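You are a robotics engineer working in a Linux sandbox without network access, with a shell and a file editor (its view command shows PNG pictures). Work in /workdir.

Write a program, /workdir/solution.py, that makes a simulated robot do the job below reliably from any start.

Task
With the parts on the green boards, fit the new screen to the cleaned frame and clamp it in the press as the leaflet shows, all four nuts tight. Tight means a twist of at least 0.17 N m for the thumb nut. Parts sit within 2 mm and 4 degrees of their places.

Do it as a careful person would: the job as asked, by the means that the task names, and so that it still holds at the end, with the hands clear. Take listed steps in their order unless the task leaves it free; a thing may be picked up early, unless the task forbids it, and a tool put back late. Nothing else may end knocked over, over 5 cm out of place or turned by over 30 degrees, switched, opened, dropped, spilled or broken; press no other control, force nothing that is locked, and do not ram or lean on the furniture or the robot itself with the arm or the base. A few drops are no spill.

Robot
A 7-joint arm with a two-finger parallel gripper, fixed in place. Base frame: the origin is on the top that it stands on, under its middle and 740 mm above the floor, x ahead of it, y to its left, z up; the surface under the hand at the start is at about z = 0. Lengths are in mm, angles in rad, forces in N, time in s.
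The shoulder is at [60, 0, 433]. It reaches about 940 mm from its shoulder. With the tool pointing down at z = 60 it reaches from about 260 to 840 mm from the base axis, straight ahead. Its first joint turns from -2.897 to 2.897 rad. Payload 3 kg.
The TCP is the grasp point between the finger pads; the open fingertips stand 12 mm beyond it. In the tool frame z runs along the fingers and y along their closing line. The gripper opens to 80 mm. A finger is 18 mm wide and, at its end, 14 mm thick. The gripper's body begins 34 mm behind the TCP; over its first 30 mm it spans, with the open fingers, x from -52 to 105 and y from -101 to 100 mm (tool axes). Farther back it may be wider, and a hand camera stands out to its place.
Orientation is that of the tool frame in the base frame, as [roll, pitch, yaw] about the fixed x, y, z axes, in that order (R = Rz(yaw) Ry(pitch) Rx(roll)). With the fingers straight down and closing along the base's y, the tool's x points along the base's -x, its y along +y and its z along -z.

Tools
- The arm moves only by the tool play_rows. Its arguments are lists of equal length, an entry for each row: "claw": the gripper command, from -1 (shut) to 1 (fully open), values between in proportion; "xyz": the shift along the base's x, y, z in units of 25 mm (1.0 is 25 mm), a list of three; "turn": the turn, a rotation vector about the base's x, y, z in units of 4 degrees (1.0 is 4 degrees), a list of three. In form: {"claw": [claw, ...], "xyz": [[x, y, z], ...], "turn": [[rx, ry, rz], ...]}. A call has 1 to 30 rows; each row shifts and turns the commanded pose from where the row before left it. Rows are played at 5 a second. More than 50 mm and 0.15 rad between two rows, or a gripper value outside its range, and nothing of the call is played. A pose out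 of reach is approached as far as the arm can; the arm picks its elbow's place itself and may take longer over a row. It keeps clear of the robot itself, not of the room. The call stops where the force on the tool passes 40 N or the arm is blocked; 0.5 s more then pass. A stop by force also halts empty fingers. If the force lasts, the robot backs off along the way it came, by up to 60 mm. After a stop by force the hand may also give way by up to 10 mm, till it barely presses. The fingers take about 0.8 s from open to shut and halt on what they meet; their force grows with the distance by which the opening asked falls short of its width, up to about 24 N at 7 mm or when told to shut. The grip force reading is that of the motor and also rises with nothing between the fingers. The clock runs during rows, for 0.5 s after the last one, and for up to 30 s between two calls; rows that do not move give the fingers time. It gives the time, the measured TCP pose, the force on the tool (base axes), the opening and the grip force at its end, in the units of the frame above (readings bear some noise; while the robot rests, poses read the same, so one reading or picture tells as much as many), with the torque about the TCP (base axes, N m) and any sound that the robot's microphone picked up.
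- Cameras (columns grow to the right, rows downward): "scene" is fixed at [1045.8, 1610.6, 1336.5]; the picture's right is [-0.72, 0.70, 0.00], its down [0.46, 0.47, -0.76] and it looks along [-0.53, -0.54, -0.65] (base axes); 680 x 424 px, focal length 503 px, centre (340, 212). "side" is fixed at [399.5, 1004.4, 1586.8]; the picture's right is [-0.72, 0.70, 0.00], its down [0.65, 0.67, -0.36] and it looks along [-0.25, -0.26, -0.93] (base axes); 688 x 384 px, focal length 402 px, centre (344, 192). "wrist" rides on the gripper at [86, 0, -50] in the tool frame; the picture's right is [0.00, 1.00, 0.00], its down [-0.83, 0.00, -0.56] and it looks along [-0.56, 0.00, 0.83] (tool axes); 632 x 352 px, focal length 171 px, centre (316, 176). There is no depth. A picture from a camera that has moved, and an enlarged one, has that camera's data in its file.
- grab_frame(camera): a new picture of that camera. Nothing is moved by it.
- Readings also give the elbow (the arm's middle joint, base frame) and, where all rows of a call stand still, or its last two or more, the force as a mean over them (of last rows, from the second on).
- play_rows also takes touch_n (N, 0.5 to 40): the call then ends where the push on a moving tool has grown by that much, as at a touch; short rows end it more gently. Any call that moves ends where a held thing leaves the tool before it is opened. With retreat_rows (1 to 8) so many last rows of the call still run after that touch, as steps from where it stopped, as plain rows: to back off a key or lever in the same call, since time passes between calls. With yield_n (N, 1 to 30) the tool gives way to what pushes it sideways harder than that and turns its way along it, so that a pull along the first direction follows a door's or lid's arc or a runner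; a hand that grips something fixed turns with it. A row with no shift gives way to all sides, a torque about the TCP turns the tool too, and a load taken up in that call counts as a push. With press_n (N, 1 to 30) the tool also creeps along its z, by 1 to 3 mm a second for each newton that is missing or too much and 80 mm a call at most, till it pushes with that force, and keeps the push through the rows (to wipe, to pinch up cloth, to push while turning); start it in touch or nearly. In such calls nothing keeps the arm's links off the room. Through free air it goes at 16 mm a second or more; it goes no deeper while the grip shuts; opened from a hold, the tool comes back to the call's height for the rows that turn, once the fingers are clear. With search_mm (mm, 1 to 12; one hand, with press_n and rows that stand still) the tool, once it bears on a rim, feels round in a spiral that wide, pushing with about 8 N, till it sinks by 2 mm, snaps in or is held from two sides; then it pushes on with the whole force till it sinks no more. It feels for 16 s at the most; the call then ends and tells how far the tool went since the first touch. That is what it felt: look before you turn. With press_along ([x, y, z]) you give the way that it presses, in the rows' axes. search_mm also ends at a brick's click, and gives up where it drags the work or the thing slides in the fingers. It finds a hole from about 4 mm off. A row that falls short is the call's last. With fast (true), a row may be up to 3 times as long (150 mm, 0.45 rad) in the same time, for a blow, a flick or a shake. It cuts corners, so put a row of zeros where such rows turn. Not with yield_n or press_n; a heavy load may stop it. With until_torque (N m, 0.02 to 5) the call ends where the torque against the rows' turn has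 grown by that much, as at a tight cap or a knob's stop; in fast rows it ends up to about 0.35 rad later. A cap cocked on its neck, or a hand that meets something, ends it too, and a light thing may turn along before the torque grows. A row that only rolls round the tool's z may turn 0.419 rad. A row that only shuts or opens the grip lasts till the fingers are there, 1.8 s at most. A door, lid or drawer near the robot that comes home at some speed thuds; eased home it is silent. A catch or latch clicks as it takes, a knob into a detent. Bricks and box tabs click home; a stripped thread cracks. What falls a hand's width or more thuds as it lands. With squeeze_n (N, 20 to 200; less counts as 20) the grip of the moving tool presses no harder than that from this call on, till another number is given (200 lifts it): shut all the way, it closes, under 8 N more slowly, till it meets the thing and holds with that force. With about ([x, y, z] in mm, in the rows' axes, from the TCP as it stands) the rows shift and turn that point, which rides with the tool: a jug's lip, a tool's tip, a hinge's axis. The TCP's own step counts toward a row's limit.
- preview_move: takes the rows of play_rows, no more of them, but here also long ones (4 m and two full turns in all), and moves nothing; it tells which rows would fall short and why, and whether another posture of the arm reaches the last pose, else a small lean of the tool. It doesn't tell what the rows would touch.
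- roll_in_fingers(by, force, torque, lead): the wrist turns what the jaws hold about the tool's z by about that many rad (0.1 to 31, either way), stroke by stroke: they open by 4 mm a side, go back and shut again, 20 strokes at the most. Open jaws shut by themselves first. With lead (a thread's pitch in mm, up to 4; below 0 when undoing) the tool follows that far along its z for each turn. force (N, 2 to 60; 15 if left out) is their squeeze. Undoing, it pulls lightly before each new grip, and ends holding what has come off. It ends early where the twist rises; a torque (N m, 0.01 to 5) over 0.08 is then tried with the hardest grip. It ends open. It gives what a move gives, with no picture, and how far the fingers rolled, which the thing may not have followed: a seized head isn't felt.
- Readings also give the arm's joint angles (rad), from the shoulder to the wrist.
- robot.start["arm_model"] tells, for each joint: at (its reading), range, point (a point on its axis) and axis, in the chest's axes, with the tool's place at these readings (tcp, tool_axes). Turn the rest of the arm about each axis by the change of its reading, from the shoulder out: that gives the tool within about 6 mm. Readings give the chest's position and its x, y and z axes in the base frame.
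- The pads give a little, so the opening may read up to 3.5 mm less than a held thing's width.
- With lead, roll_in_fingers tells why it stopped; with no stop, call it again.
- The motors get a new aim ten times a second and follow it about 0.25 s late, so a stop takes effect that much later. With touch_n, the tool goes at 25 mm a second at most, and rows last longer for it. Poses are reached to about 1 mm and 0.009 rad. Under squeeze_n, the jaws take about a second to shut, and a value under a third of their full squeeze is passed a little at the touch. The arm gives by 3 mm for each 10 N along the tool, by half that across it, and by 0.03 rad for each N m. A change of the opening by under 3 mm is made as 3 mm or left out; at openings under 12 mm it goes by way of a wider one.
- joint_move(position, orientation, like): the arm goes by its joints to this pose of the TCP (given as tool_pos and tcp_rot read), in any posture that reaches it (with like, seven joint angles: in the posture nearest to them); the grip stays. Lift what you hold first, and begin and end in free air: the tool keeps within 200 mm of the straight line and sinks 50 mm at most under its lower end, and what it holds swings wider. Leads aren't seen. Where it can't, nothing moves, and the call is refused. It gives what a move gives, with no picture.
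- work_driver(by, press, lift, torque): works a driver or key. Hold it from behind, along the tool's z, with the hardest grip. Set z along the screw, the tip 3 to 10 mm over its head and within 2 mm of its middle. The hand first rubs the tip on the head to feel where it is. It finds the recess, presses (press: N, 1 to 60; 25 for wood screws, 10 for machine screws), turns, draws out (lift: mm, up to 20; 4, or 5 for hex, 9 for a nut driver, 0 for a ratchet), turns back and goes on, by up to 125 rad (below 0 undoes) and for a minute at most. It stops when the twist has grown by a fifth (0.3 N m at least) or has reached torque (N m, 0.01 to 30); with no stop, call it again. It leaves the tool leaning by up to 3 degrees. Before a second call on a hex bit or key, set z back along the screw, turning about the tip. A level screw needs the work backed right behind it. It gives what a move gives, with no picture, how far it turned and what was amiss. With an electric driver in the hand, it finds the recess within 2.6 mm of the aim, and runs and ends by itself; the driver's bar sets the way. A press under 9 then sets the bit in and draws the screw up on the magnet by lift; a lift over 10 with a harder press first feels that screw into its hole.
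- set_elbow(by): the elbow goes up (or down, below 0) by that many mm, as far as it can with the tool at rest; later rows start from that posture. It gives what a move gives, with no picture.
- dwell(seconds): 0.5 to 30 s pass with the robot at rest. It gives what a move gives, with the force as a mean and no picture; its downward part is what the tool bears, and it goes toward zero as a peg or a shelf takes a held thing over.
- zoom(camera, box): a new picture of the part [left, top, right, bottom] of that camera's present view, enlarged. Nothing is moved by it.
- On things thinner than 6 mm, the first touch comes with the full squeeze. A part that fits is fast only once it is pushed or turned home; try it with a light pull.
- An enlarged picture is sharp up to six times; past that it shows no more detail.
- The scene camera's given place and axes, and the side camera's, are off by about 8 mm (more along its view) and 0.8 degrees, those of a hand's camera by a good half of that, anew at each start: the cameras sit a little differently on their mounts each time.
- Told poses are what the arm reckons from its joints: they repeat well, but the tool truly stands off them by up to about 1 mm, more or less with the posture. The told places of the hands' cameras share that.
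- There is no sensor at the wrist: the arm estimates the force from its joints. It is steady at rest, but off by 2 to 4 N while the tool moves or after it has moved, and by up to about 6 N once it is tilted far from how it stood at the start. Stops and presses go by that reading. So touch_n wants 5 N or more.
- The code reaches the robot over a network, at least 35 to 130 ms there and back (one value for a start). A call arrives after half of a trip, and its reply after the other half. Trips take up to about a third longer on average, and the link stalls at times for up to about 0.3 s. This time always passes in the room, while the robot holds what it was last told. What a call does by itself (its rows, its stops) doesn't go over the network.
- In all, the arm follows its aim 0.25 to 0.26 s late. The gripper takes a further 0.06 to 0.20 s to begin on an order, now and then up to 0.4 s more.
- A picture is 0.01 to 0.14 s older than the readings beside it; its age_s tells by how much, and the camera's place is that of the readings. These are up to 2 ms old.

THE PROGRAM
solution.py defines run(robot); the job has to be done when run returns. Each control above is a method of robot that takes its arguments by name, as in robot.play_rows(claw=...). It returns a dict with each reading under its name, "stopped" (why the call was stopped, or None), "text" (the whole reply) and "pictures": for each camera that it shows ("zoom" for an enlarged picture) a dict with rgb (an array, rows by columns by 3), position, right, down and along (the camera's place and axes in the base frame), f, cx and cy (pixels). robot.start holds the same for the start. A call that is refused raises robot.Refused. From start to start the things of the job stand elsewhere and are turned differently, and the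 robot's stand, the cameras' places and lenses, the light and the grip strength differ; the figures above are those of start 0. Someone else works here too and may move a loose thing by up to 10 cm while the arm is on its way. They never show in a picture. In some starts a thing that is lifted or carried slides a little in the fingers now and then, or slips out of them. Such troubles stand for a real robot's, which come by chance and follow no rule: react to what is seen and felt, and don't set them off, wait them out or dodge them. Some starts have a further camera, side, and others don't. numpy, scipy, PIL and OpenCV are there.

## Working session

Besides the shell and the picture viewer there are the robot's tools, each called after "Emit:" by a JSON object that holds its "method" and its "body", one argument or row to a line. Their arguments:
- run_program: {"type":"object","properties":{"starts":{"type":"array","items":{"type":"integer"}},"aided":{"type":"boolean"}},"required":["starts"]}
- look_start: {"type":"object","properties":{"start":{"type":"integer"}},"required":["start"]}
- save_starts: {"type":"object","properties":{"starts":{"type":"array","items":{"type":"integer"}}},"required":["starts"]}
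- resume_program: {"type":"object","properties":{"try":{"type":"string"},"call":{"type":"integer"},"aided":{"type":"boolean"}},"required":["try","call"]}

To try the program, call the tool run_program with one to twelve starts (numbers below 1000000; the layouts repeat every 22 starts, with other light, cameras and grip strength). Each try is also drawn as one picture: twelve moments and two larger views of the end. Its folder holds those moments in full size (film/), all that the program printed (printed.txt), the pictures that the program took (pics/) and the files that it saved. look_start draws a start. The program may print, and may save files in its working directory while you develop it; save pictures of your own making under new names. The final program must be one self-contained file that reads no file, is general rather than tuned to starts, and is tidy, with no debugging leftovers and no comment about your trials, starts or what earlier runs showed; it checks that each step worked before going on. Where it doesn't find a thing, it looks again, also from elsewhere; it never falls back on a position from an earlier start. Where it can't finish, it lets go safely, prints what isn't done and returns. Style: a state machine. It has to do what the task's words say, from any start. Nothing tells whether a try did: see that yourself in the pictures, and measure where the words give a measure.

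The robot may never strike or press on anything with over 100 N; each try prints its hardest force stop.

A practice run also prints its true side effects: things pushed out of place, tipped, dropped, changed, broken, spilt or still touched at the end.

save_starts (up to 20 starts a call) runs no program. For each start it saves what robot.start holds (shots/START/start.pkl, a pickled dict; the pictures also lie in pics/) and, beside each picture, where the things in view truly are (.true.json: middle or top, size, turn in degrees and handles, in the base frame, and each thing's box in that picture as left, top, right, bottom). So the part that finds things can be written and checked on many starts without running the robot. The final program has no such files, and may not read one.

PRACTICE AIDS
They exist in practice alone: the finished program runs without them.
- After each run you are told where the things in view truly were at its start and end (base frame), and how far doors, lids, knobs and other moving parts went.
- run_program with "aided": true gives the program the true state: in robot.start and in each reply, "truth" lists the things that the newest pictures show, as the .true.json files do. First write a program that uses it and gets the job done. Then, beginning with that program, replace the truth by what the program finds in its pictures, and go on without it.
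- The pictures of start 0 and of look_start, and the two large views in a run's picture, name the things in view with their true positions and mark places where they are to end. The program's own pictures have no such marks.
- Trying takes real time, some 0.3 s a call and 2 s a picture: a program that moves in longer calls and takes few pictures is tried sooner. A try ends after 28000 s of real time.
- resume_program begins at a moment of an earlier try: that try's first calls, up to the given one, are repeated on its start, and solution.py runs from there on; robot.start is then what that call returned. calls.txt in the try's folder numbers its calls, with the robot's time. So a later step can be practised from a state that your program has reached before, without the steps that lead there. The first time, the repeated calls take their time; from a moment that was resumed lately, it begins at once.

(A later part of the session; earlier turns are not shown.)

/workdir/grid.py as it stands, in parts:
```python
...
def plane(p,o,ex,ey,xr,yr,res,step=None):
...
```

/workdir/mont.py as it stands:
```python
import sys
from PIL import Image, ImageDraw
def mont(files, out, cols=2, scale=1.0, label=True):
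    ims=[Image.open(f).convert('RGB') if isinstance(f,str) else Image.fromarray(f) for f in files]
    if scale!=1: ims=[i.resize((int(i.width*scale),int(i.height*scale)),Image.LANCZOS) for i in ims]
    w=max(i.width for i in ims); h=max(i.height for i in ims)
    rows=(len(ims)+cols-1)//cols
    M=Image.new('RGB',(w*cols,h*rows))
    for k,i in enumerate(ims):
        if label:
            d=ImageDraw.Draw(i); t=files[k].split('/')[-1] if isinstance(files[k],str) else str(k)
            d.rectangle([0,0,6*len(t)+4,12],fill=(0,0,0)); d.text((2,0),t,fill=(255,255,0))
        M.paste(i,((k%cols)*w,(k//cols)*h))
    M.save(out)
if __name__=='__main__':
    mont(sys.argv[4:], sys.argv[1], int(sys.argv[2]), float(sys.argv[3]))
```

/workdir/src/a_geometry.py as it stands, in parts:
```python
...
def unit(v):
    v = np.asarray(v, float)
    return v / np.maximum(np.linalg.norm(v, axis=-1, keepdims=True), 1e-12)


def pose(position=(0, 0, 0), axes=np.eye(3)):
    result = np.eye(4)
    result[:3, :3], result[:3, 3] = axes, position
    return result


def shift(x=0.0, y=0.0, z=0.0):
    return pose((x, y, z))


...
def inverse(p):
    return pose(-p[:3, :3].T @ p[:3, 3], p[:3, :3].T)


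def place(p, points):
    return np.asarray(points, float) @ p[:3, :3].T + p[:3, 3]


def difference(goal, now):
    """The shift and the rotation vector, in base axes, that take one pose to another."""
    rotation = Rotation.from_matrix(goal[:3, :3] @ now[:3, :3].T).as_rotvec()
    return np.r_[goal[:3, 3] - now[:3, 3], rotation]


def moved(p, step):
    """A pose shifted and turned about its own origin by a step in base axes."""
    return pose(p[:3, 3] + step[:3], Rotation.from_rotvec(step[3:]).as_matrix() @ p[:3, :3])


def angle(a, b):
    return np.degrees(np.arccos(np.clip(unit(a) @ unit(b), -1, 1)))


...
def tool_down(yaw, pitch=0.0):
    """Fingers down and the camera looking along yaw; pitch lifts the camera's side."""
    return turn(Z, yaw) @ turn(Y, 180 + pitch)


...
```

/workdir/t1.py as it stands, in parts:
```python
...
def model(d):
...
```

View /workdir/v/a.png

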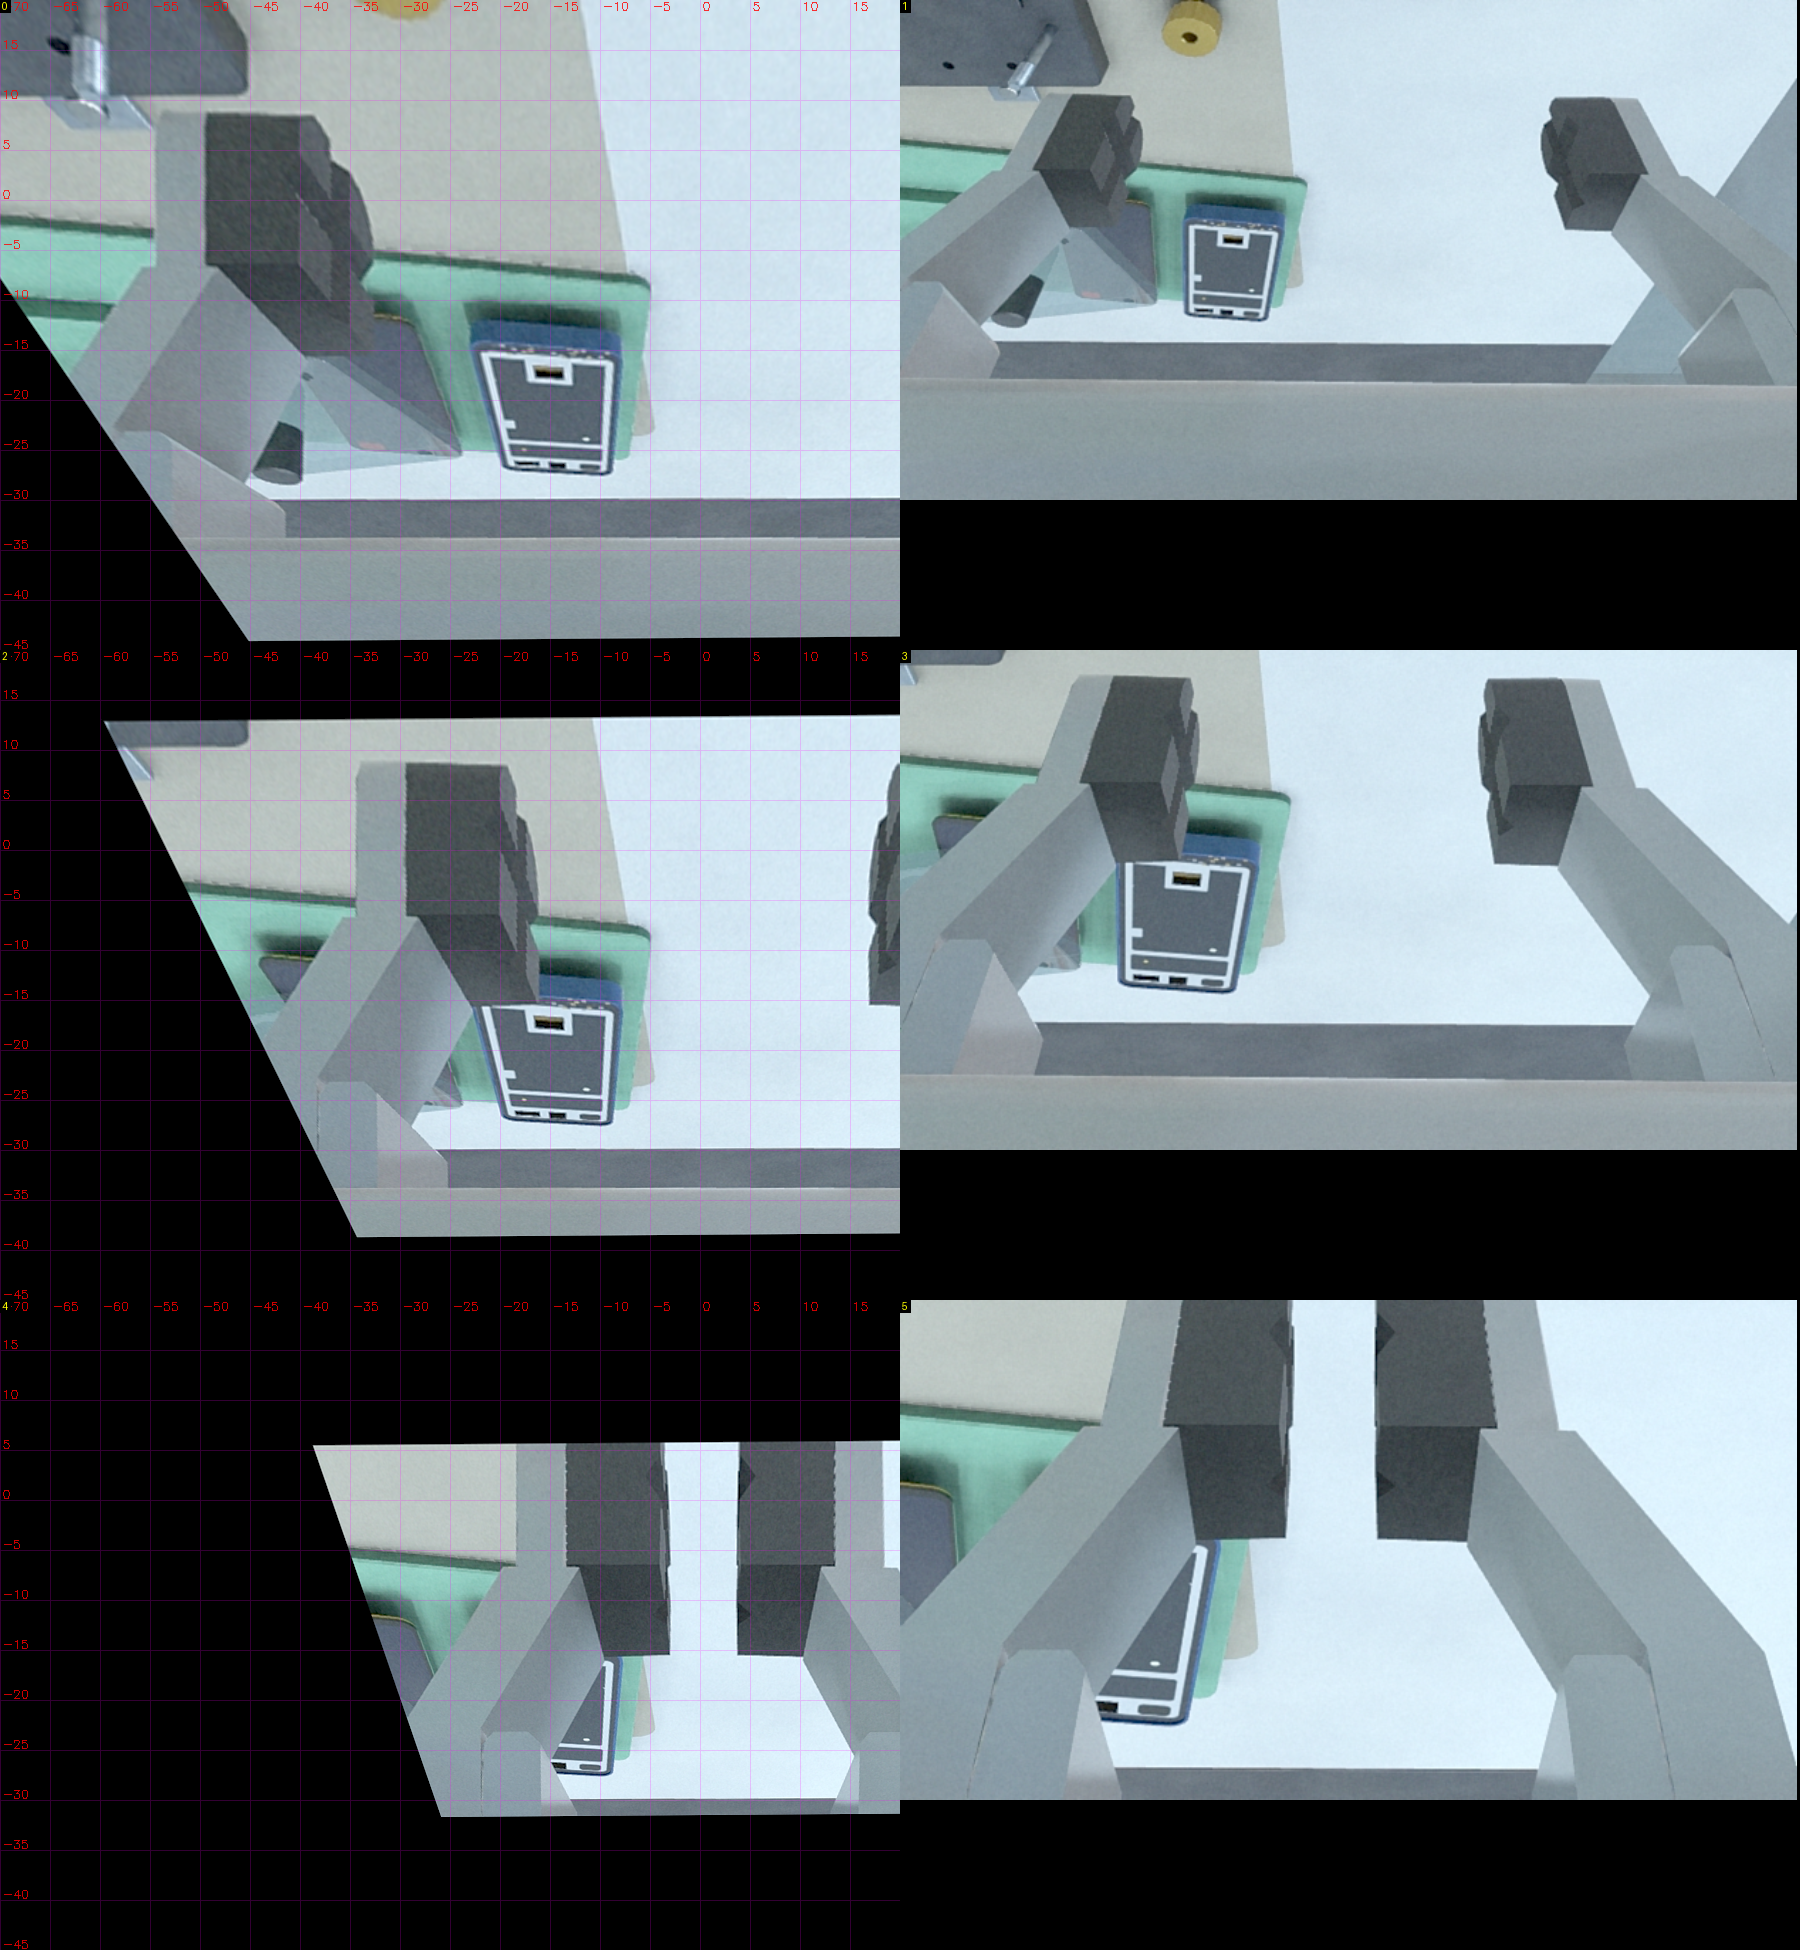

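```bash
cd /workdir && cat > src/d_vision.py <<'E'


# ----------------------------------------------------------------------------------------------
# Pictures: projection, colours, heights from several views, and the fitting of models.
# ----------------------------------------------------------------------------------------------

class View:
    """A picture with the pose of the camera, and of the tool that carried it."""

    def __init__(self, picture, camera, tool=None, white=(1.0, 1.0, 1.0)):
        self.rgb = picture["rgb"].astype("f4") / np.float32(white)
        self.size = np.array(self.rgb.shape[1::-1])
        self.f = picture["f"]
        self.centre = np.array([picture["cx"], picture["cy"]]) - 0.5
        self.camera, self.tool = camera, tool
        self.cache = {}

    @property
    def eye(self):
        return self.camera[:3, 3]

    def project(self, points):
        local = (points - self.eye) @ self.camera[:3, :3]
        return local[..., :2] / np.maximum(local[..., 2:], 1e-3) * self.f + self.centre

    def rays(self, pixels):
        flat = (pixels - self.centre) / self.f
        return np.concatenate([flat, np.ones_like(flat[..., :1])], -1) @ self.camera[:3, :3].T

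    def at_height(self, pixels, z):
        rays = self.rays(pixels)
        return self.eye + rays * ((z - self.eye[2]) / np.minimum(rays[..., 2], -1e-3))[..., None]

    def contains(self, pixels, margin=0):
        return ((pixels >= margin) & (pixels <= self.size - 1 - margin)).all(-1)

    def scale(self, point):
        """Pixels to a millimetre at a point."""
        return self.f / max((point - self.eye) @ self.camera[:3, 2], 1.0)

    def blurred(self, sigma):
        level = int(np.clip(np.round(2 * np.log2(sigma)), -1, 7))
        if level not in self.cache:
            self.cache[level] = cv2.GaussianBlur(self.rgb, (0, 0), 2 ** (level / 2))
        return self.cache[level]

    def sample(self, pixels, sigma=0.7):
        pixels = pixels.astype("f4")
        return cv2.remap(self.blurred(sigma), pixels[..., 0], pixels[..., 1], cv2.INTER_LINEAR,
                         borderMode=cv2.BORDER_REPLICATE)

    def homography(self, z):
        """From a level plane at height z to the picture."""
        lens = np.array([[self.f, 0, self.centre[0]], [0, self.f, self.centre[1]], [0, 0, 1]])
        return lens @ self.camera[:3, :3].T @ np.c_[X, Y, z * Z - self.eye]


def relief(views, heights, shrink):
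    """Points on the edges that the views agree on, found by sweeping a level plane."""
    size = tuple(views[0].size // shrink)
    small = np.array([[1, 0, 0.5 - shrink / 2], [0, 1, 0.5 - shrink / 2], [0, 0, shrink]])
    details = []
    for view in views:
        image = np.log(cv2.resize(view.rgb, size, interpolation=cv2.INTER_AREA) + 20)
        details.append(cv2.GaussianBlur(image, (0, 0), 0.7) - cv2.GaussianBlur(image, (0, 0), 1.6))

    def window(image):
        return cv2.blur(cv2.transform(image, np.ones((1, 3), "f4")), (5, 5))

    points = []
    for view, detail in zip(views, details):
        energy = window(detail * detail)
        sharp = cv2.transform(detail * detail, np.ones((1, 3), "f4"))
        floor = max(4 * np.median(sharp), 1e-4)
        rows, columns = np.nonzero((sharp > floor) & (energy > floor))
        gaps = [np.linalg.norm(other.eye - view.eye) for other in views]
        others = np.argsort(gaps)[1:6]
        likeness = np.empty((len(heights), len(others), len(rows)), "f4")
        for i, z in enumerate(heights):
            back = np.linalg.inv(small @ view.homography(z))
            for j, k in enumerate(others):
                warped = cv2.warpPerspective(details[k], small @ views[k].homography(z) @ back, size,
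                                             flags=cv2.INTER_LINEAR | cv2.WARP_INVERSE_MAP)
                both = (energy + window(warped * warped))[rows, columns]
                likeness[i, j] = 2 * window(warped * detail)[rows, columns] / both
        score = np.sort(likeness, 1)[:, -2:].mean(1)
        best = score.argmax(0)
        apart = abs(np.arange(len(heights))[:, None] - best) > 3
        sure = (score.max(0) > 0.75) & (score.max(0) > np.where(apart, score, -1).max(0) + 0.15)
        sure &= best < len(heights) - 1
        pixels = (np.c_[columns, rows][sure] + 0.5) * shrink - 0.5
        points.append(view.at_height(pixels, heights[best[sure]]))
    return points
E
cat > dev.py <<'E'
import glob,pickle,time,os,sys
for _f in sorted(glob.glob('/workdir/src/[a-y]_*.py')): exec(compile(open(_f).read(),_f,'exec'))
from mont import mont
np.set_printoptions(precision=2, suppress=True, linewidth=200)
def toolpose(r): return pose(r['tool_pos'],Rotation.from_euler('xyz',r['tcp_rot']).as_matrix())
def cloudpic(pts,P,xr=(-620,520),yr=(-420,420),res=1.2,zmax=40):
    q=place(inverse(P),pts); im=np.zeros((int((yr[1]-yr[0])/res),int((xr[1]-xr[0])/res),3),'u1')
    o=np.argsort(pts[:,2]); z=pts[o,2]; q=q[o]
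    v=np.where(z<zmax,z/zmax*170,170+(z-zmax)/(280-zmax)*85); col=cv2.applyColorMap(np.clip(v,0,255).astype('u1')[:,None],cv2.COLORMAP_TURBO)[:,0,::-1]
    u=((q[:,0]-xr[0])/res).astype(int); w=((yr[1]-q[:,1])/res).astype(int); k=(u>=0)&(u<im.shape[1]-1)&(w>=0)&(w<im.shape[0]-1)
    for a in (0,1):
        for b in (0,1): im[w[k]+a,u[k]+b]=col[k]
    return im
E
cat > t6.py <<'E'
exec(open('dev.py').read())
C={c[0]:c for c in pickle.load(open('cal3.pkl','rb'))}
ims=[]
for i in (12,15,16,19):
    L=pickle.load(open(f'runs/009_start{i}/log.pkl','rb')); _,P,mo,sc=C[i]
    V=[View(l['pic'],toolpose(l['pose'])@mo) for l in L['log'] if l.get('tag')=='survey']
    hs=390-1/np.linspace(1/400,1/115,220)
    hs=390-np.geomspace(400,115,130)
    t=time.time(); pts=relief(V,hs,2); print(time.time()-t,sum(map(len,pts)))
    ims.append(cloudpic(np.vstack(pts),P))
mont(ims,'v/a.png',2)
E
python3 t6.py
```

```text
14.686913967132568 70093
16.116171836853027 101432
15.343271970748901 79850
19.238181114196777 66701
```

View /workdir/v/a.png

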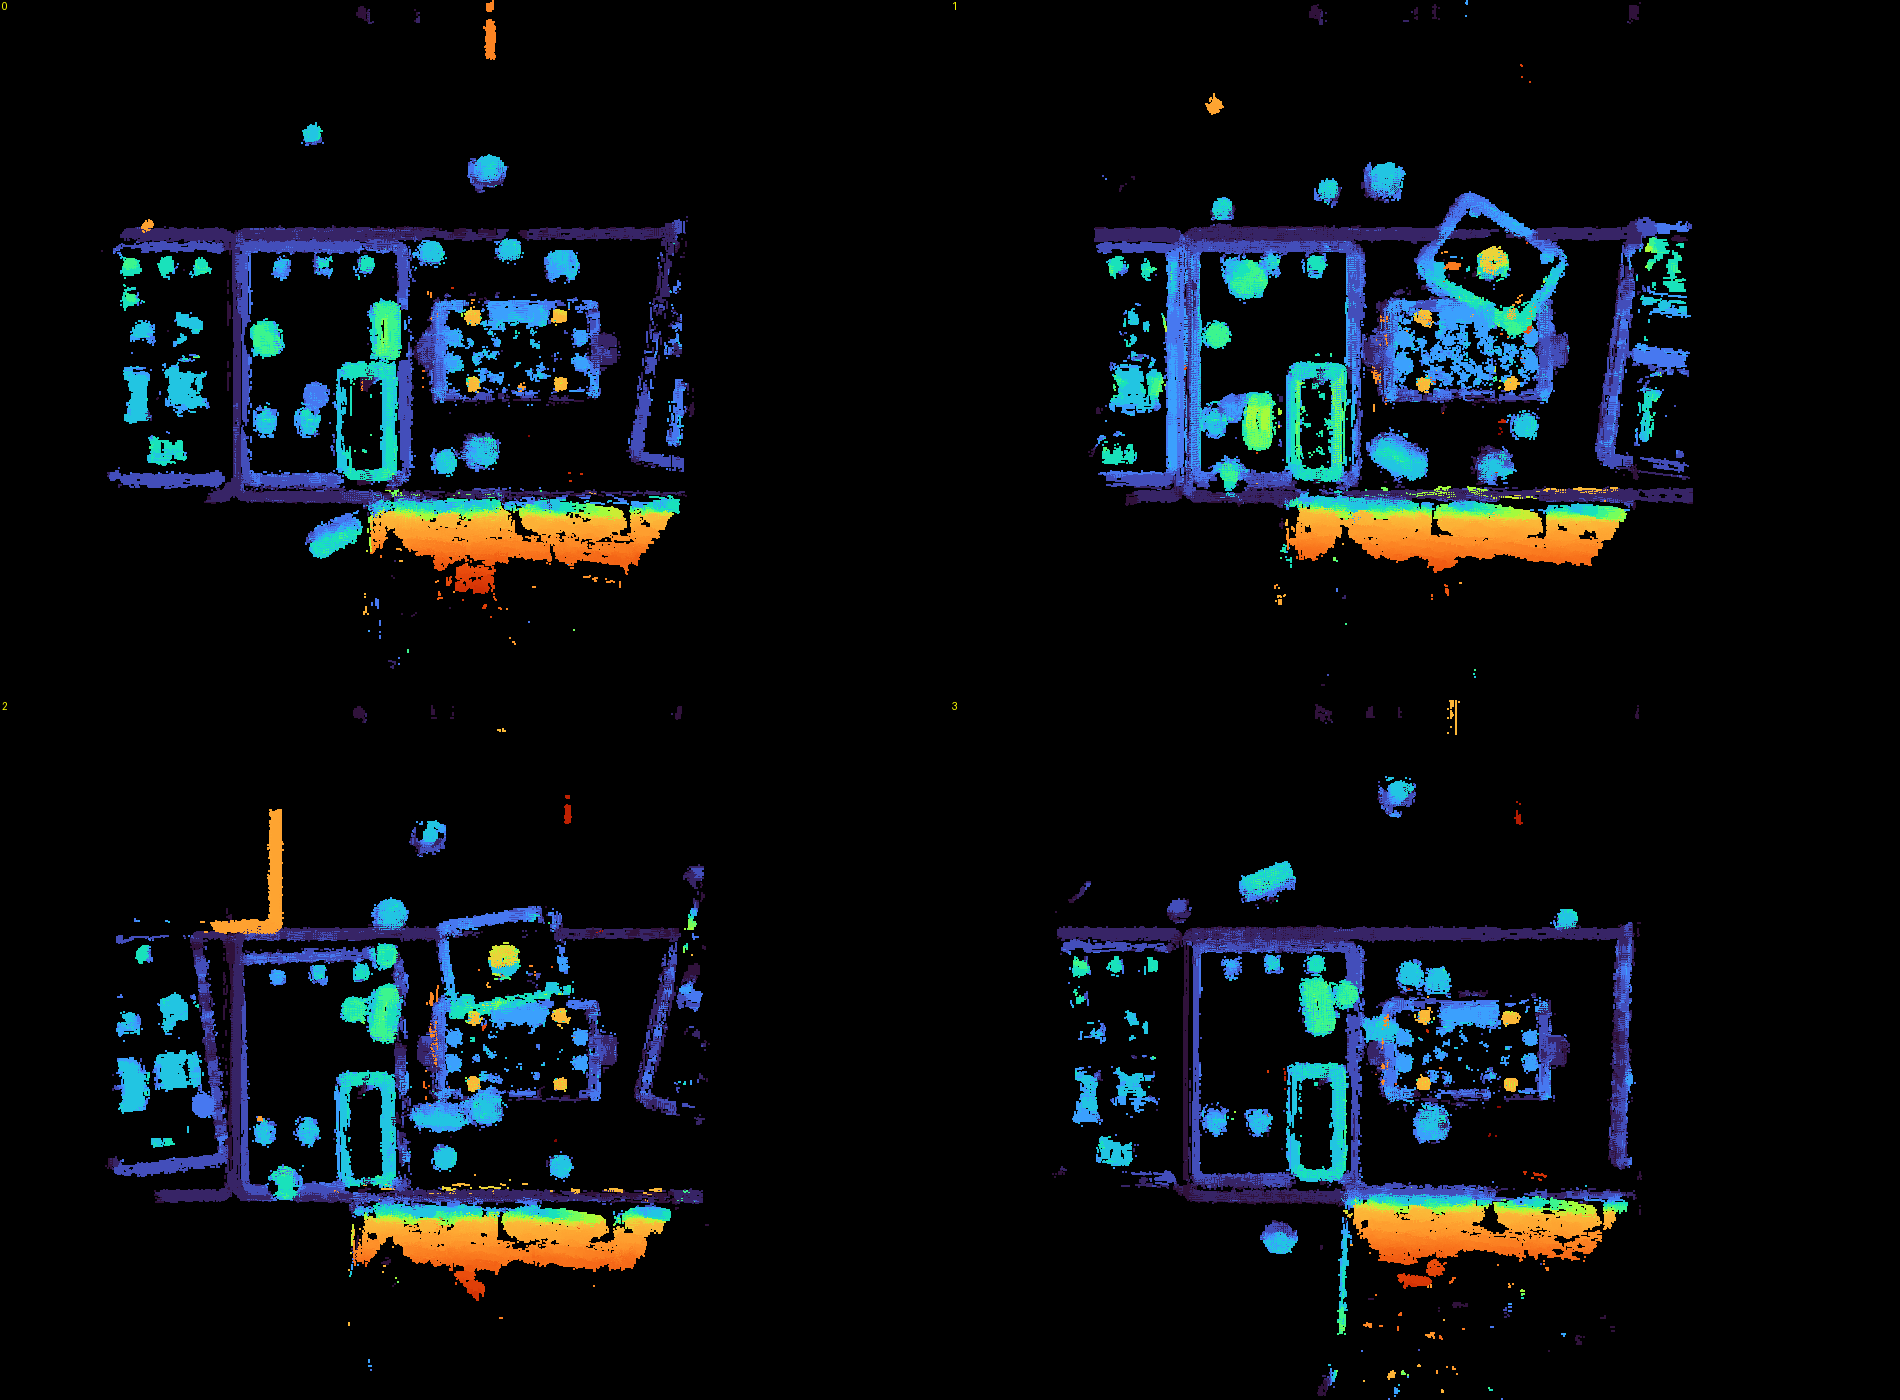

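```bash
cd /workdir && cat src/a_geometry.py > solution.py && cat >> solution.py <<'E'
np.set_printoptions(precision=2, suppress=True, linewidth=200)
def toolpose(r): return pose(r['tool_pos'],Rotation.from_euler('xyz',r['tcp_rot']).as_matrix())
class B:
    def __init__(s,robot): s.r=robot; s.last=robot.start; s.aim=toolpose(s.last); s.claw=1
    def go(s,*goals,v=35,**k):
        xyz=[];tr=[]
        for g in goals:
            d=difference(g,s.aim); n=int(max(np.ceil(np.linalg.norm(d[:3])/v),np.ceil(np.linalg.norm(d[3:])/.12),1))
            xyz+=[list(d[:3]/n/25)]*n; tr+=[list(np.degrees(d[3:])/n/4)]*n; s.aim=g
        for i in range(0,len(xyz),30):
            s.last=s.r.play_rows(claw=[s.claw]*len(xyz[i:i+30]),xyz=xyz[i:i+30],turn=tr[i:i+30],**k)
        return toolpose(s.last)
def run(robot):
    b=B(robot); rng=np.random.default_rng(1); S=np.array([1,1,1,1e3,1e3,1e3])
    p0=b.aim[:3,3]*[1,1,0]
    for mode in range(4):
      for t in range(2):
        G=pose(p0+[rng.uniform(-40,40),rng.uniform(-40,40),150])@tool_down(rng.uniform(0,90)); corr=np.zeros(6)
        off=[np.array([0,0,8,0,0,0]),np.array([3,-3,8,.02,.02,.02]),np.array([3,-3,8,.02,.02,.02]),np.array([0,0,8,0,0,0])][mode]
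        out=[]
        for k in range(6):
            A=moved(G,corr); up=moved(A,off)
            if mode==0: m=b.go(up,up,up,A)
            if mode==1: m=b.go(up,up,up,A)
            if mode==2: mid=moved(A,np.array([0,0,4,0,0,0])); b.go(up,up,up); m=b.go(mid,A,v=1.5)
            if mode==3: b.go(up); m=b.go(A,v=1)
            e=difference(m,G); corr-=e; out.append(e*S)
        m2=b.go(moved(A,np.array([0,0,-2,0,0,0])),v=.5); e2=difference(m2,m)*S
        print(mode,'xy',[round(float(np.hypot(*o[:2])),2) for o in out],'z',[round(float(o[2]),1) for o in out],'rz',[int(o[5]) for o in out],'tilt',[int(np.hypot(o[3],o[4])) for o in out],'then',e2.round(1))
    G=pose(p0+[0,0,150])@tool_down(0); b.go(G)
    import pickle; log=[]
    for ax in (0,1,2,5):
      for sg in (1,-1,1):
        for k in range(10):
            d=np.zeros(6); d[ax]=sg*(.2 if ax<3 else .003); m=b.go(moved(b.aim,d)); log.append((ax,b.aim,m,b.last['joint angles'],b.last['ft_force']))
    pickle.dump(log,open('steps.pkl','wb'))
E
```

```text
(no output)
```

Emit:
{"method": "run_program", "body": {
  "starts": [0],
  "aided": true
}}

```text
start 0: the program ran to its end; ended at 231 s after 201 calls; force stops 0; side effects: none; picture: runs/010_start0/film.png
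truly, at the start (base frame, mm): cleaned phone frame middle [680.0, 449.0, 17.0], turned -140.0 degrees; selfie camera middle [399.0, 128.0, 15.0], turned -135.0 degrees; earpiece middle [364.0, 93.0, 15.0], turned -135.0 degrees; replacement screen middle [730.0, 390.0, 14.0], turned -140.0 degrees; pressure pad middle [535.0, -5.0, 17.0], turned -45.0 degrees; press plate middle [802.0, 364.0, 29.0], turned -122.0 degrees; end stop middle [487.0, 237.0, 9.0], turned -176.0 degrees; end stop middle [451.0, -63.0, 13.0], turned 85.0 degrees; stop sleeve middle [528.0, 278.0, 8.0], turned -15.0 degrees; stop sleeve middle [609.0, 43.0, 8.0], turned 64.0 degrees; stop sleeve middle [478.0, 144.0, 8.0], turned -2.0 degrees; stop sleeve middle [615.0, 104.0, 8.0], turned -170.0 degrees; thumb nut middle [720.0, 110.0, 8.0], turned -21.0 degrees; thumb nut middle [772.0, 155.0, 8.0], turned -173.0 degrees; thumb nut middle [540.0, 346.0, 8.0], turned -110.0 degrees; thumb nut middle [437.0, 180.0, 12.0], turned -47.0 degrees
truly, at the end (base frame, mm): cleaned phone frame middle [680.0, 449.0, 17.0], turned -140.0 degrees; selfie camera middle [399.0, 128.0, 15.0], turned -135.0 degrees; replacement screen middle [730.0, 390.0, 14.0], turned -140.0 degrees; pressure pad middle [535.0, -5.0, 17.0], turned -45.0 degrees; press plate middle [802.0, 364.0, 29.0], turned -122.0 degrees; end stop middle [487.0, 237.0, 9.0], turned -176.0 degrees; end stop middle [451.0, -63.0, 13.0], turned 85.0 degrees; stop sleeve middle [528.0, 278.0, 8.0], turned -15.0 degrees; stop sleeve middle [609.0, 43.0, 8.0], turned 64.0 degrees; stop sleeve middle [478.0, 144.0, 8.0], turned -2.0 degrees; stop sleeve middle [615.0, 104.0, 8.0], turned -170.0 degrees; thumb nut middle [720.0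, 110.0, 8.0], turned -21.0 degrees; thumb nut middle [772.0, 155.0, 8.0], turned -173.0 degrees; thumb nut middle [540.0, 346.0, 8.0], turned -110.0 degrees; thumb nut middle [437.0, 180.0, 12.0], turned -47.0 degrees; wide green parts board middle [448.0, 9.0, 7.0], turned -135.0 degrees
0 xy [0.14, 0.29, 0.34, 0.29, 0.17, 0.47] z [0.1, 0.0, -0.4, 1.0, -0.8, 0.3] rz [0, 0, 0, 0, 0, 2] tilt [5, 6, 5, 4, 7, 6] then [ 0.1 -0.1 -2.3  1.9  0.5 -2. ]
0 xy [0.25, 0.39, 0.82, 0.33, 0.55, 0.56] z [-0.1, -0.4, 0.4, 0.0, 0.2, 0.0] rz [1, 0, 0, 1, 0, 1] tilt [4, 6, 5, 5, 6, 5] then [ 0.   0.  -2.2  0.6 -0.8 -0. ]
1 xy [0.24, 0.54, 0.3, 0.12, 0.23, 0.48] z [-0.1, 0.0, 0.1, -0.3, 0.1, 0.1] rz [4, -2, 0, -1, 0, 0] tilt [0, 4, 3, 2, 2, 0] then [-0.3  0.2 -2.2  1.3  1.5  1. ]
1 xy [1.56, 1.18, 0.71, 0.85, 0.43, 0.24] z [-0.2, 0.6, 0.2, -0.2, 0.3, -0.1] rz [1, 4, -3, -2, 0, 1] tilt [3, 6, 6, 1, 1, 1] then [-0.1 -0.4 -2.7  1.3  1.5 -0. ]
2 xy [0.33, 0.29, 0.63, 0.5, 0.73, 0.7] z [-0.2, 0.2, -0.1, 0.0, 0.9, 0.0] rz [-1, -1, 5, -3, -3, 5] tilt [5, 7, 2, 7, 6, 2] then [-0.1  0.2 -2.3  0.   0.   0. ]
2 xy [1.69, 0.53, 0.14, 0.24, 0.42, 0.6] z [1.0, -0.8, 0.6, -0.3, 0.1, 0.9] rz [2, 0, -3, 2, -4, -1] tilt [2, 4, 5, 5, 2, 2] then [ 0.  -0.1 -2.4 -1.2  1.6  0. ]
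3 xy [2.73, 0.59, 0.08, 0.61, 0.53, 0.15] z [1.2, 0.5, -0.2, -0.3, 0.4, -0.1] rz [-2, -2, -2, 5, -2, -3] tilt [6, 6, 5, 6, 6, 6] then [-0.5  0.3 -2.5  0.   0.   0. ]
3 xy [3.06, 0.32, 0.79, 0.07, 0.84, 0.57] z [1.2, -0.3, 0.4, 0.5, -0.3, -0.7] rz [0, 0, 0, 0, 0, 1] tilt [6, 5, 5, 7, 5, 3] then [-0.1 -0.4 -1.1  0.   0.   0. ]
```

```bash
cd /workdir && cat > t7.py <<'E'
exec(open('dev.py').read())
L=pickle.load(open('runs/010_start0/steps.pkl','rb'))
for i,(ax,a,m,q,f) in enumerate(L[:60]+L[90:105]):
    print(ax,(a[:3,3]-L[0][1][:3,3]).round(1),(difference(m,a)*[1,1,1,1e3,1e3,1e3]).round(1),((np.array(q)-L[0][3])*1e3).round().astype(int))
E
python3 t7.py
```

```text
0 [0. 0. 0.] [-1.3  1.1  1.7 -1.6 -0.   1.6] [0 0 0 0 0 0 0]
0 [0.2 0.  0. ] [-1.5  1.2  1.7 -1.6 -0.   1.6] [0 0 0 0 0 0 0]
0 [0.4 0.  0. ] [-1.7  1.2  1.7 -1.6 -0.   1.6] [0 0 0 0 0 0 0]
0 [0.6 0.  0. ] [-1.9  1.1  1.7 -1.6 -0.   1.6] [0 0 0 0 0 0 0]
0 [0.8 0.  0. ] [-2.1  1.1  1.7 -1.6 -0.   1.6] [0 0 0 0 0 0 0]
0 [1. 0. 0.] [-2.3  1.2  1.7 -1.6 -0.   1.6] [0 0 0 0 0 0 0]
0 [1.2 0.  0. ] [-1.5  1.1  1.4 -1.6 -0.   1.6] [ 0  2  0 -2  0  2  0]
0 [1.4 0.  0. ] [-1.7  1.3  1.6 -1.6 -0.   1.6] [ 0  2  0 -2  0  2  0]
0 [1.6 0.  0. ] [-2.   1.2  1.5 -1.6 -0.   1.6] [ 0  2  0 -2  0  2  0]
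0 [1.8 0.  0. ] [-2.1  1.2  1.5 -1.6 -0.   1.6] [ 0  2  0 -2  0  2  0]
0 [1.6 0.  0. ] [-1.9  1.2  1.5 -1.6 -0.   1.6] [ 0  2  0 -2  0  2  0]
0 [1.4 0.  0. ] [-1.7  1.3  1.5 -1.6 -0.   1.6] [ 0  2  0 -2  0  2  0]
0 [1.2 0.  0. ] [-1.5  1.3  1.5 -1.6 -0.   1.6] [ 0  2  0 -2  0  2  0]
0 [1. 0. 0.] [-1.3  1.2  1.5 -1.6 -0.   1.6] [ 0  2  0 -2  0  2  0]
0 [0.8 0.  0. ] [-1.1  1.3  1.5 -1.6 -0.   1.6] [ 0  2  0 -2  0  2  0]
0 [0.6 0.  0. ] [-0.9  1.2  1.5 -1.6 -0.   1.6] [ 0  2  0 -2  0  2  0]
0 [0.4 0.  0. ] [-1.6  0.6  1.5 -1.6 -0.   1.6] [0 0 0 2 0 0 0]
0 [0.2 0.  0. ] [-1.4  0.6  1.5 -1.6 -0.   1.6] [0 0 0 2 0 0 0]
0 [0. 0. 0.] [-1.9  1.3  1.6 -1.6 -0.   1.6] [ 1  0  0  2  0 -2  2]
0 [-0.2  0.   0. ] [-1.6  1.2  1.6 -1.6 -0.   1.6] [ 1  0  0  2  0 -2  2]
0 [0. 0. 0.] [-1.9  1.2  1.6 -1.6 -0.   1.6] [ 1  0  0  2  0 -2  2]
0 [0.2 0.  0. ] [-2.   1.2  1.6 -1.6 -0.   1.6] [ 1  0  0  2  0 -2  2]
0 [0.4 0.  0. ] [-2.2  1.2  1.6 -1.6 -0.   1.6] [ 1  0  0  2  0 -2  2]
0 [0.6 0.  0. ] [-1.7  0.4  1.7 -1.6 -0.   1.6] [ 0  0  0  0  0  0 -2]
0 [0.8 0.  0. ] [-1.9  0.5  1.7 -1.6 -0.   1.6] [0 0 0 2 0 0 0]
0 [1. 0. 0.] [-1.6  0.9  1.6 -1.6 -0.   1.6] [ 0  2  0 -2  0  2  0]
0 [1.2 0.  0. ] [-1.7  1.2  1.5 -1.6 -0.   1.6] [ 0  2  0 -2  0  2  0]
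0 [1.4 0.  0. ] [-1.9  1.3  1.5 -1.6 -0.   1.6] [ 0  2  0 -2  0  2  0]
0 [1.6 0.  0. ] [-2.1  1.2  1.5 -1.6 -0.   1.6] [ 0  2  0 -2  0  2  0]
0 [1.8 0.  0. ] [-2.3  1.2  1.5 -1.6 -0.   1.6] [ 0  2  0 -2  0  2  0]
1 [1.8 0.2 0. ] [-1.9  1.5  1.4 -1.6 -0.   1.6] [ 0  2  0 -4  0  2  0]
1 [1.8 0.4 0. ] [-1.8  1.2  1.5 -1.6 -0.   1.6] [ 0  2  0 -4  0  2  0]
1 [1.8 0.6 0. ] [-1.8  1.   1.5 -1.6 -0.   1.6] [ 0  2  0 -4  0  2  0]
1 [1.8 0.8 0. ] [-1.8  0.8  1.5 -1.6 -0.   1.6] [ 0  2  0 -4  0  2  0]
1 [1.8 1.  0. ] [-1.8  0.6  1.5 -1.6 -0.   1.6] [ 0  2  0 -4  0  2  0]
1 [1.8 1.2 0. ] [-1.1  1.1  1.7 -1.6 -0.   1.6] [ 0  3  0 -7  0  3  0]
1 [1.8 1.4 0. ] [-1.8  1.5  1.5 -1.6 -0.   1.6] [ 1  3  0 -5  0  3  2]
1 [1.8 1.6 0. ] [-1.7  1.2  1.5 -1.6 -0.   1.6] [ 1  3  0 -5  0  3  2]
1 [1.8 1.8 0. ] [-1.7  1.   1.5 -1.6 -0.   1.6] [ 1  3  0 -5  0  3  2]
1 [1.8 2.  0. ] [-1.7  0.8  1.5 -1.6 -0.   1.6] [ 1  3  0 -5  0  3  2]
1 [1.8 1.8 0. ] [-1.7  1.   1.5 -1.6 -0.   1.6] [ 1  3  0 -5  0  3  2]
1 [1.8 1.6 0. ] [-1.7  1.2  1.5 -1.6 -0.   1.6] [ 1  3  0 -5  0  3  2]
1 [1.8 1.4 0. ] [-1.7  1.4  1.5 -1.6 -0.   1.6] [ 1  3  0 -5  0  3  2]
1 [1.8 1.2 0. ] [-1.7  1.6  1.5 -1.6 -0.   1.6] [ 1  3  0 -5  0  3  2]
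1 [1.8 1.  0. ] [-1.2  1.1  1.8 -1.6 -0.   1.6] [ 0  3  0 -7  0  3  0]
1 [1.8 0.8 0. ] [-1.2  1.3  1.8 -1.6 -0.   1.6] [ 0  3  0 -7  0  3  0]
1 [1.8 0.6 0. ] [-1.6  0.7  1.6 -1.6 -0.   1.6] [ 0  2  0 -4  0  2  0]
1 [1.8 0.4 0. ] [-1.6  0.9  1.6 -1.6 -0.   1.6] [ 0  2  0 -4  0  2  0]
1 [1.8 0.2 0. ] [-1.6  1.1  1.6 -1.6 -0.   1.6] [ 0  2  0 -4  0  2  0]
1 [1.8 0.  0. ] [-1.6  1.3  1.6 -1.6 -0.   1.6] [ 0  2  0 -4  0  2  0]
1 [1.8 0.2 0. ] [-1.6  1.1  1.6 -1.6 -0.   1.6] [ 0  2  0 -4  0  2  0]
1 [1.8 0.4 0. ] [-1.6  0.9  1.6 -1.6 -0.   1.6] [ 0  2  0 -4  0  2  0]
1 [1.8 0.6 0. ] [-1.6  0.7  1.6 -1.6 -0.   1.6] [ 0  2  0 -4  0  2  0]
1 [1.8 0.8 0. ] [-1.6  0.5  1.6 -1.6 -0.   1.6] [ 0  2  0 -4  0  2  0]
1 [1.8 1.  0. ] [-1.6  0.3  1.6 -1.6 -0.   1.6] [ 0  2  0 -4  0  2  0]
1 [1.8 1.2 0. ] [-1.1  0.8  1.6 -1.6 -0.   1.6] [ 0  3  0 -7  0  3  0]
1 [1.8 1.4 0. ] [-1.7  1.6  1.6 -1.6 -0.   1.6] [ 1  3  0 -5  0  3  2]
1 [1.8 1.6 0. ] [-1.6  1.4  1.6 -1.6 -0.   1.6] [ 1  3  0 -5  0  3  2]
1 [1.8 1.8 0. ] [-1.6  1.1  1.6 -1.6 -0.   1.6] [ 1  3  0 -5  0  3  2]
1 [1.8 2.  0. ] [-1.6  0.9  1.6 -1.6 -0.   1.6] [ 1  3  0 -5  0  3  2]
5 [1.8 2.  2. ] [-1.7  0.8  1.4 -1.6 -0.  -1.4] [ 1 -2  0 -5  0  7  2]
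5 [1.8 2.  2. ] [-1.7  0.8  1.4 -1.6 -0.  -4.4] [ 1 -2  0 -5  0  7  2]
5 [1.8 2.  2. ] [-1.7  0.8  1.4 -1.6 -0.  -7.4] [ 1 -2  0 -5  0  7  2]
5 [1.8 2.  2. ] [-1.7  0.8  1.3 -1.6 -0.   0.6] [ 0 -2  1 -5 -1  7 -5]
5 [1.8 2.  2. ] [-1.7  0.8  1.3 -1.6 -0.  -4.4] [ 0 -2  1 -5 -1  7 -5]
5 [1.8 2.  2. ] [-1.7  0.8  1.3 -1.6 -0.  -7.4] [ 0 -2  1 -5 -1  7 -5]
5 [1.8 2.  2. ] [-1.7  0.8  1.3 -1.6 -0.  -0.4] [ -2  -2   3  -5  -3   7 -12]
5 [1.8 2.  2. ] [-1.7  0.8  1.3 -1.6 -0.  -4.4] [ -2  -2   3  -5  -3   7 -12]
5 [1.8 2.  2. ] [-1.7  0.8  1.3 -1.6 -0.  -7.4] [ -2  -2   3  -5  -3   7 -12]
5 [1.8 2.  2. ] [-1.7  0.8  1.3 -1.6 -0.  -2.4] [ -4   0   5  -5  -5   7 -21]
5 [1.8 2.  2. ] [-1.7  0.8  1.3 -1.6 -0.   0.6] [ -4   0   5  -5  -5   7 -19]
5 [1.8 2.  2. ] [-1.7  0.8  1.3 -1.6 -0.  -4.4] [ -2   0   3  -5  -3   7 -12]
5 [1.8 2.  2. ] [-1.7  0.8  1.3 -1.6 -0.  -1.4] [ -2   0   3  -5  -3   7 -12]
5 [1.8 2.  2. ] [-1.7  0.8  1.3 -1.6 -0.   1.6] [ -2   0   3  -5  -3   7 -12]
5 [1.8 2.  2. ] [-1.7  0.8  1.2 -1.6 -0.  -4.4] [ 0  0  1 -5 -1  7 -5]
```

```bash
cd /workdir && cat > t7.py <<'E'
exec(open('dev.py').read())
Q=[]
for i in range(12,20):
    L=pickle.load(open(f'runs/009_start{i}/log.pkl','rb')); q=np.array([l['pose']['joint angles'] for l in L['log']]); Q.append(q)
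    z=np.exp(2j*np.pi*np.degrees(q)/.1).mean(0); print(i,abs(z),np.angle(z)/2/np.pi)
for i in range(6):
    s=pickle.load(open(f'shots/{i}/start.pkl','rb')); print(np.degrees(s['arm_model']['at']).round(3).tolist(),s['joint angles'])
E
python3 t7.py; head -12 runs/010_start0/calls.txt | cut -c1-300
```

```text
12 [0.64 0.66 0.62 0.51 0.62 0.42 0.47] [-0.02  0.02  0.01 -0.06  0.01  0.01  0.01]
13 [0.52 0.63 0.61 0.57 0.44 0.51 0.63] [ 0.03  0.05  0.02  0.05 -0.    0.   -0.02]
14 [0.56 0.62 0.7  0.63 0.7  0.42 0.55] [-0.03 -0.04 -0.07  0.03 -0.04 -0.04 -0.02]
15 [0.6  0.65 0.46 0.69 0.58 0.51 0.54] [-0.    0.09 -0.08 -0.02  0.02 -0.07 -0.07]
16 [0.63 0.69 0.64 0.61 0.5  0.61 0.64] [ 0.11 -0.1  -0.08  0.02 -0.05  0.05 -0.01]
17 [0.53 0.61 0.51 0.67 0.6  0.55 0.59] [-0.09 -0.04  0.06  0.1  -0.   -0.06  0.  ]
18 [0.6  0.58 0.72 0.48 0.49 0.54 0.61] [ 0.06 -0.01  0.07 -0.02 -0.04  0.05  0.03]
19 [0.62 0.37 0.43 0.54 0.54 0.65 0.68] [-0.    0.05  0.16 -0.07  0.02  0.03 -0.04]
[27.96, 4.85, -0.13, 135.37, 0.01, 39.77, 27.79] [0.489, 0.086, -0.002, 2.363, 0.0, 0.695, 0.485]
[48.25, 9.7, 1.94, 133.99, -0.54, 36.3, 50.7] [0.841, 0.169, 0.033, 2.339, -0.009, 0.634, 0.885]
[54.07, -7.84, 1.59, 144.9, 0.33, 42.99, 55.43] [0.944, -0.136, 0.028, 2.529, 0.005, 0.75, 0.967]
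[27.03, 4.16, 0.45, 135.19, -0.04, 40.65, 27.53] [0.471, 0.073, 0.009, 2.36, 0.0, 0.709, 0.48]
[22.62, -16.65, -50.17, 147.5, -18.21, 44.82, -13.19] [0.394, -0.291, -0.876, 2.574, -0.318, 0.782, -0.23]
[68.64, -4.62, 1.14, 153.72, 0.19, 30.89, 69.58] [1.197, -0.08, 0.019, 2.683, 0.003, 0.539, 1.215]
1 2.0 s play_rows
2 3.5 s play_rows
3 4.9 s play_rows
4 6.4 s play_rows
5 7.8 s play_rows
6 9.2 s play_rows
7 10.7 s play_rows
8 12.8 s play_rows
9 14.2 s play_rows
10 15.6 s play_rows
11 17.0 s play_rows
12 18.5 s play_rows
```

```bash
cd /workdir && python3 - <<'E'
s=open('solution.py').read().split('def run')[0]
s+='''
import time
class Chain:
    def __init__(self, model, chest):
        self.at=np.array(model['at']); self.points=np.array(model['point'])+chest; self.axes=unit(model['axis'])
        self.tool=pose(np.array(model['tcp'])+chest,Rotation.from_matrix(np.array(model['tool_axes']).T).as_matrix())
    def forward(self,q):
        Rs=Rotation.from_rotvec(self.axes*(q-self.at)[:,None]).as_matrix(); T=np.eye(4); P=[];A=[]
        for R,p,a in zip(Rs,self.points,self.axes):
            P.append(place(T,p)); A.append(T[:3,:3]@a); T=T@pose(p-R@p,R)
        T=T@self.tool; A=np.array(A)
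        return T,np.c_[np.cross(A,T[:3,3]-P),A].T
def run(robot):
    b=B(robot); rng=np.random.default_rng(1); S=np.array([1,1,1,1e3,1e3,1e3]); ch=Chain(robot.start['arm_model'],np.array(robot.start['chest position']))
    p0=b.aim[:3,3]*[1,1,0]; N=np.radians(.1)
    K=np.stack(np.meshgrid(*[np.arange(-3,4)]*6,indexing='ij'),-1).reshape(-1,6); K=np.c_[K,np.zeros(len(K))]
    for t in range(3):
        G=pose(p0+[rng.uniform(-80,80),rng.uniform(-40,40),100])@tool_down(rng.uniform(0,90)); m=b.go(G)
        for k in range(6):
            q=np.round(np.array(b.last['joint angles'])/N)*N; T,J=ch.forward(q)
            if k==0: print('fk-told',difference(T,m)*S)
            e=difference(G,m); base=np.round(np.linalg.lstsq(J*np.array([1,1,1,100,100,100])[:,None],e*[1,1,1,100,100,100],rcond=None)[0]/N)
            D=(K+base)*N; r=D@J.T-e; d7=np.round(-r[:,5]/J[5,6]/N)*N; D[:,6]+=d7; r=D@J.T-e
            i=np.argmin((r**2*np.array([1,1,.5,30,30,30])**2).sum(1)); want=moved(m,J@D[i]); t0=b.last['t']; w=time.time()
            b.last=robot.joint_move(position=want[:3,3].tolist(),orientation=Rotation.from_matrix(want[:3,:3]).as_euler('xyz').tolist(),like=(q+D[i]).tolist())
            m=toolpose(b.last); b.aim=m
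            print(k,'plan',r[i]*S,'got',difference(m,G)*S,'dq',np.round((np.array(b.last['joint angles'])-q-D[i])/N).astype(int),round(b.last['t']-t0,1),round(time.time()-w,1),b.last['stopped'])
            G=shift(0,0,-.7)@G
        m=b.go(b.aim,b.aim); print('after still rows',difference(m,b.aim)*S)
    print(b.last['text'])
'''
open('solution.py','w').write(s)
E
```

```text
(no output)
```

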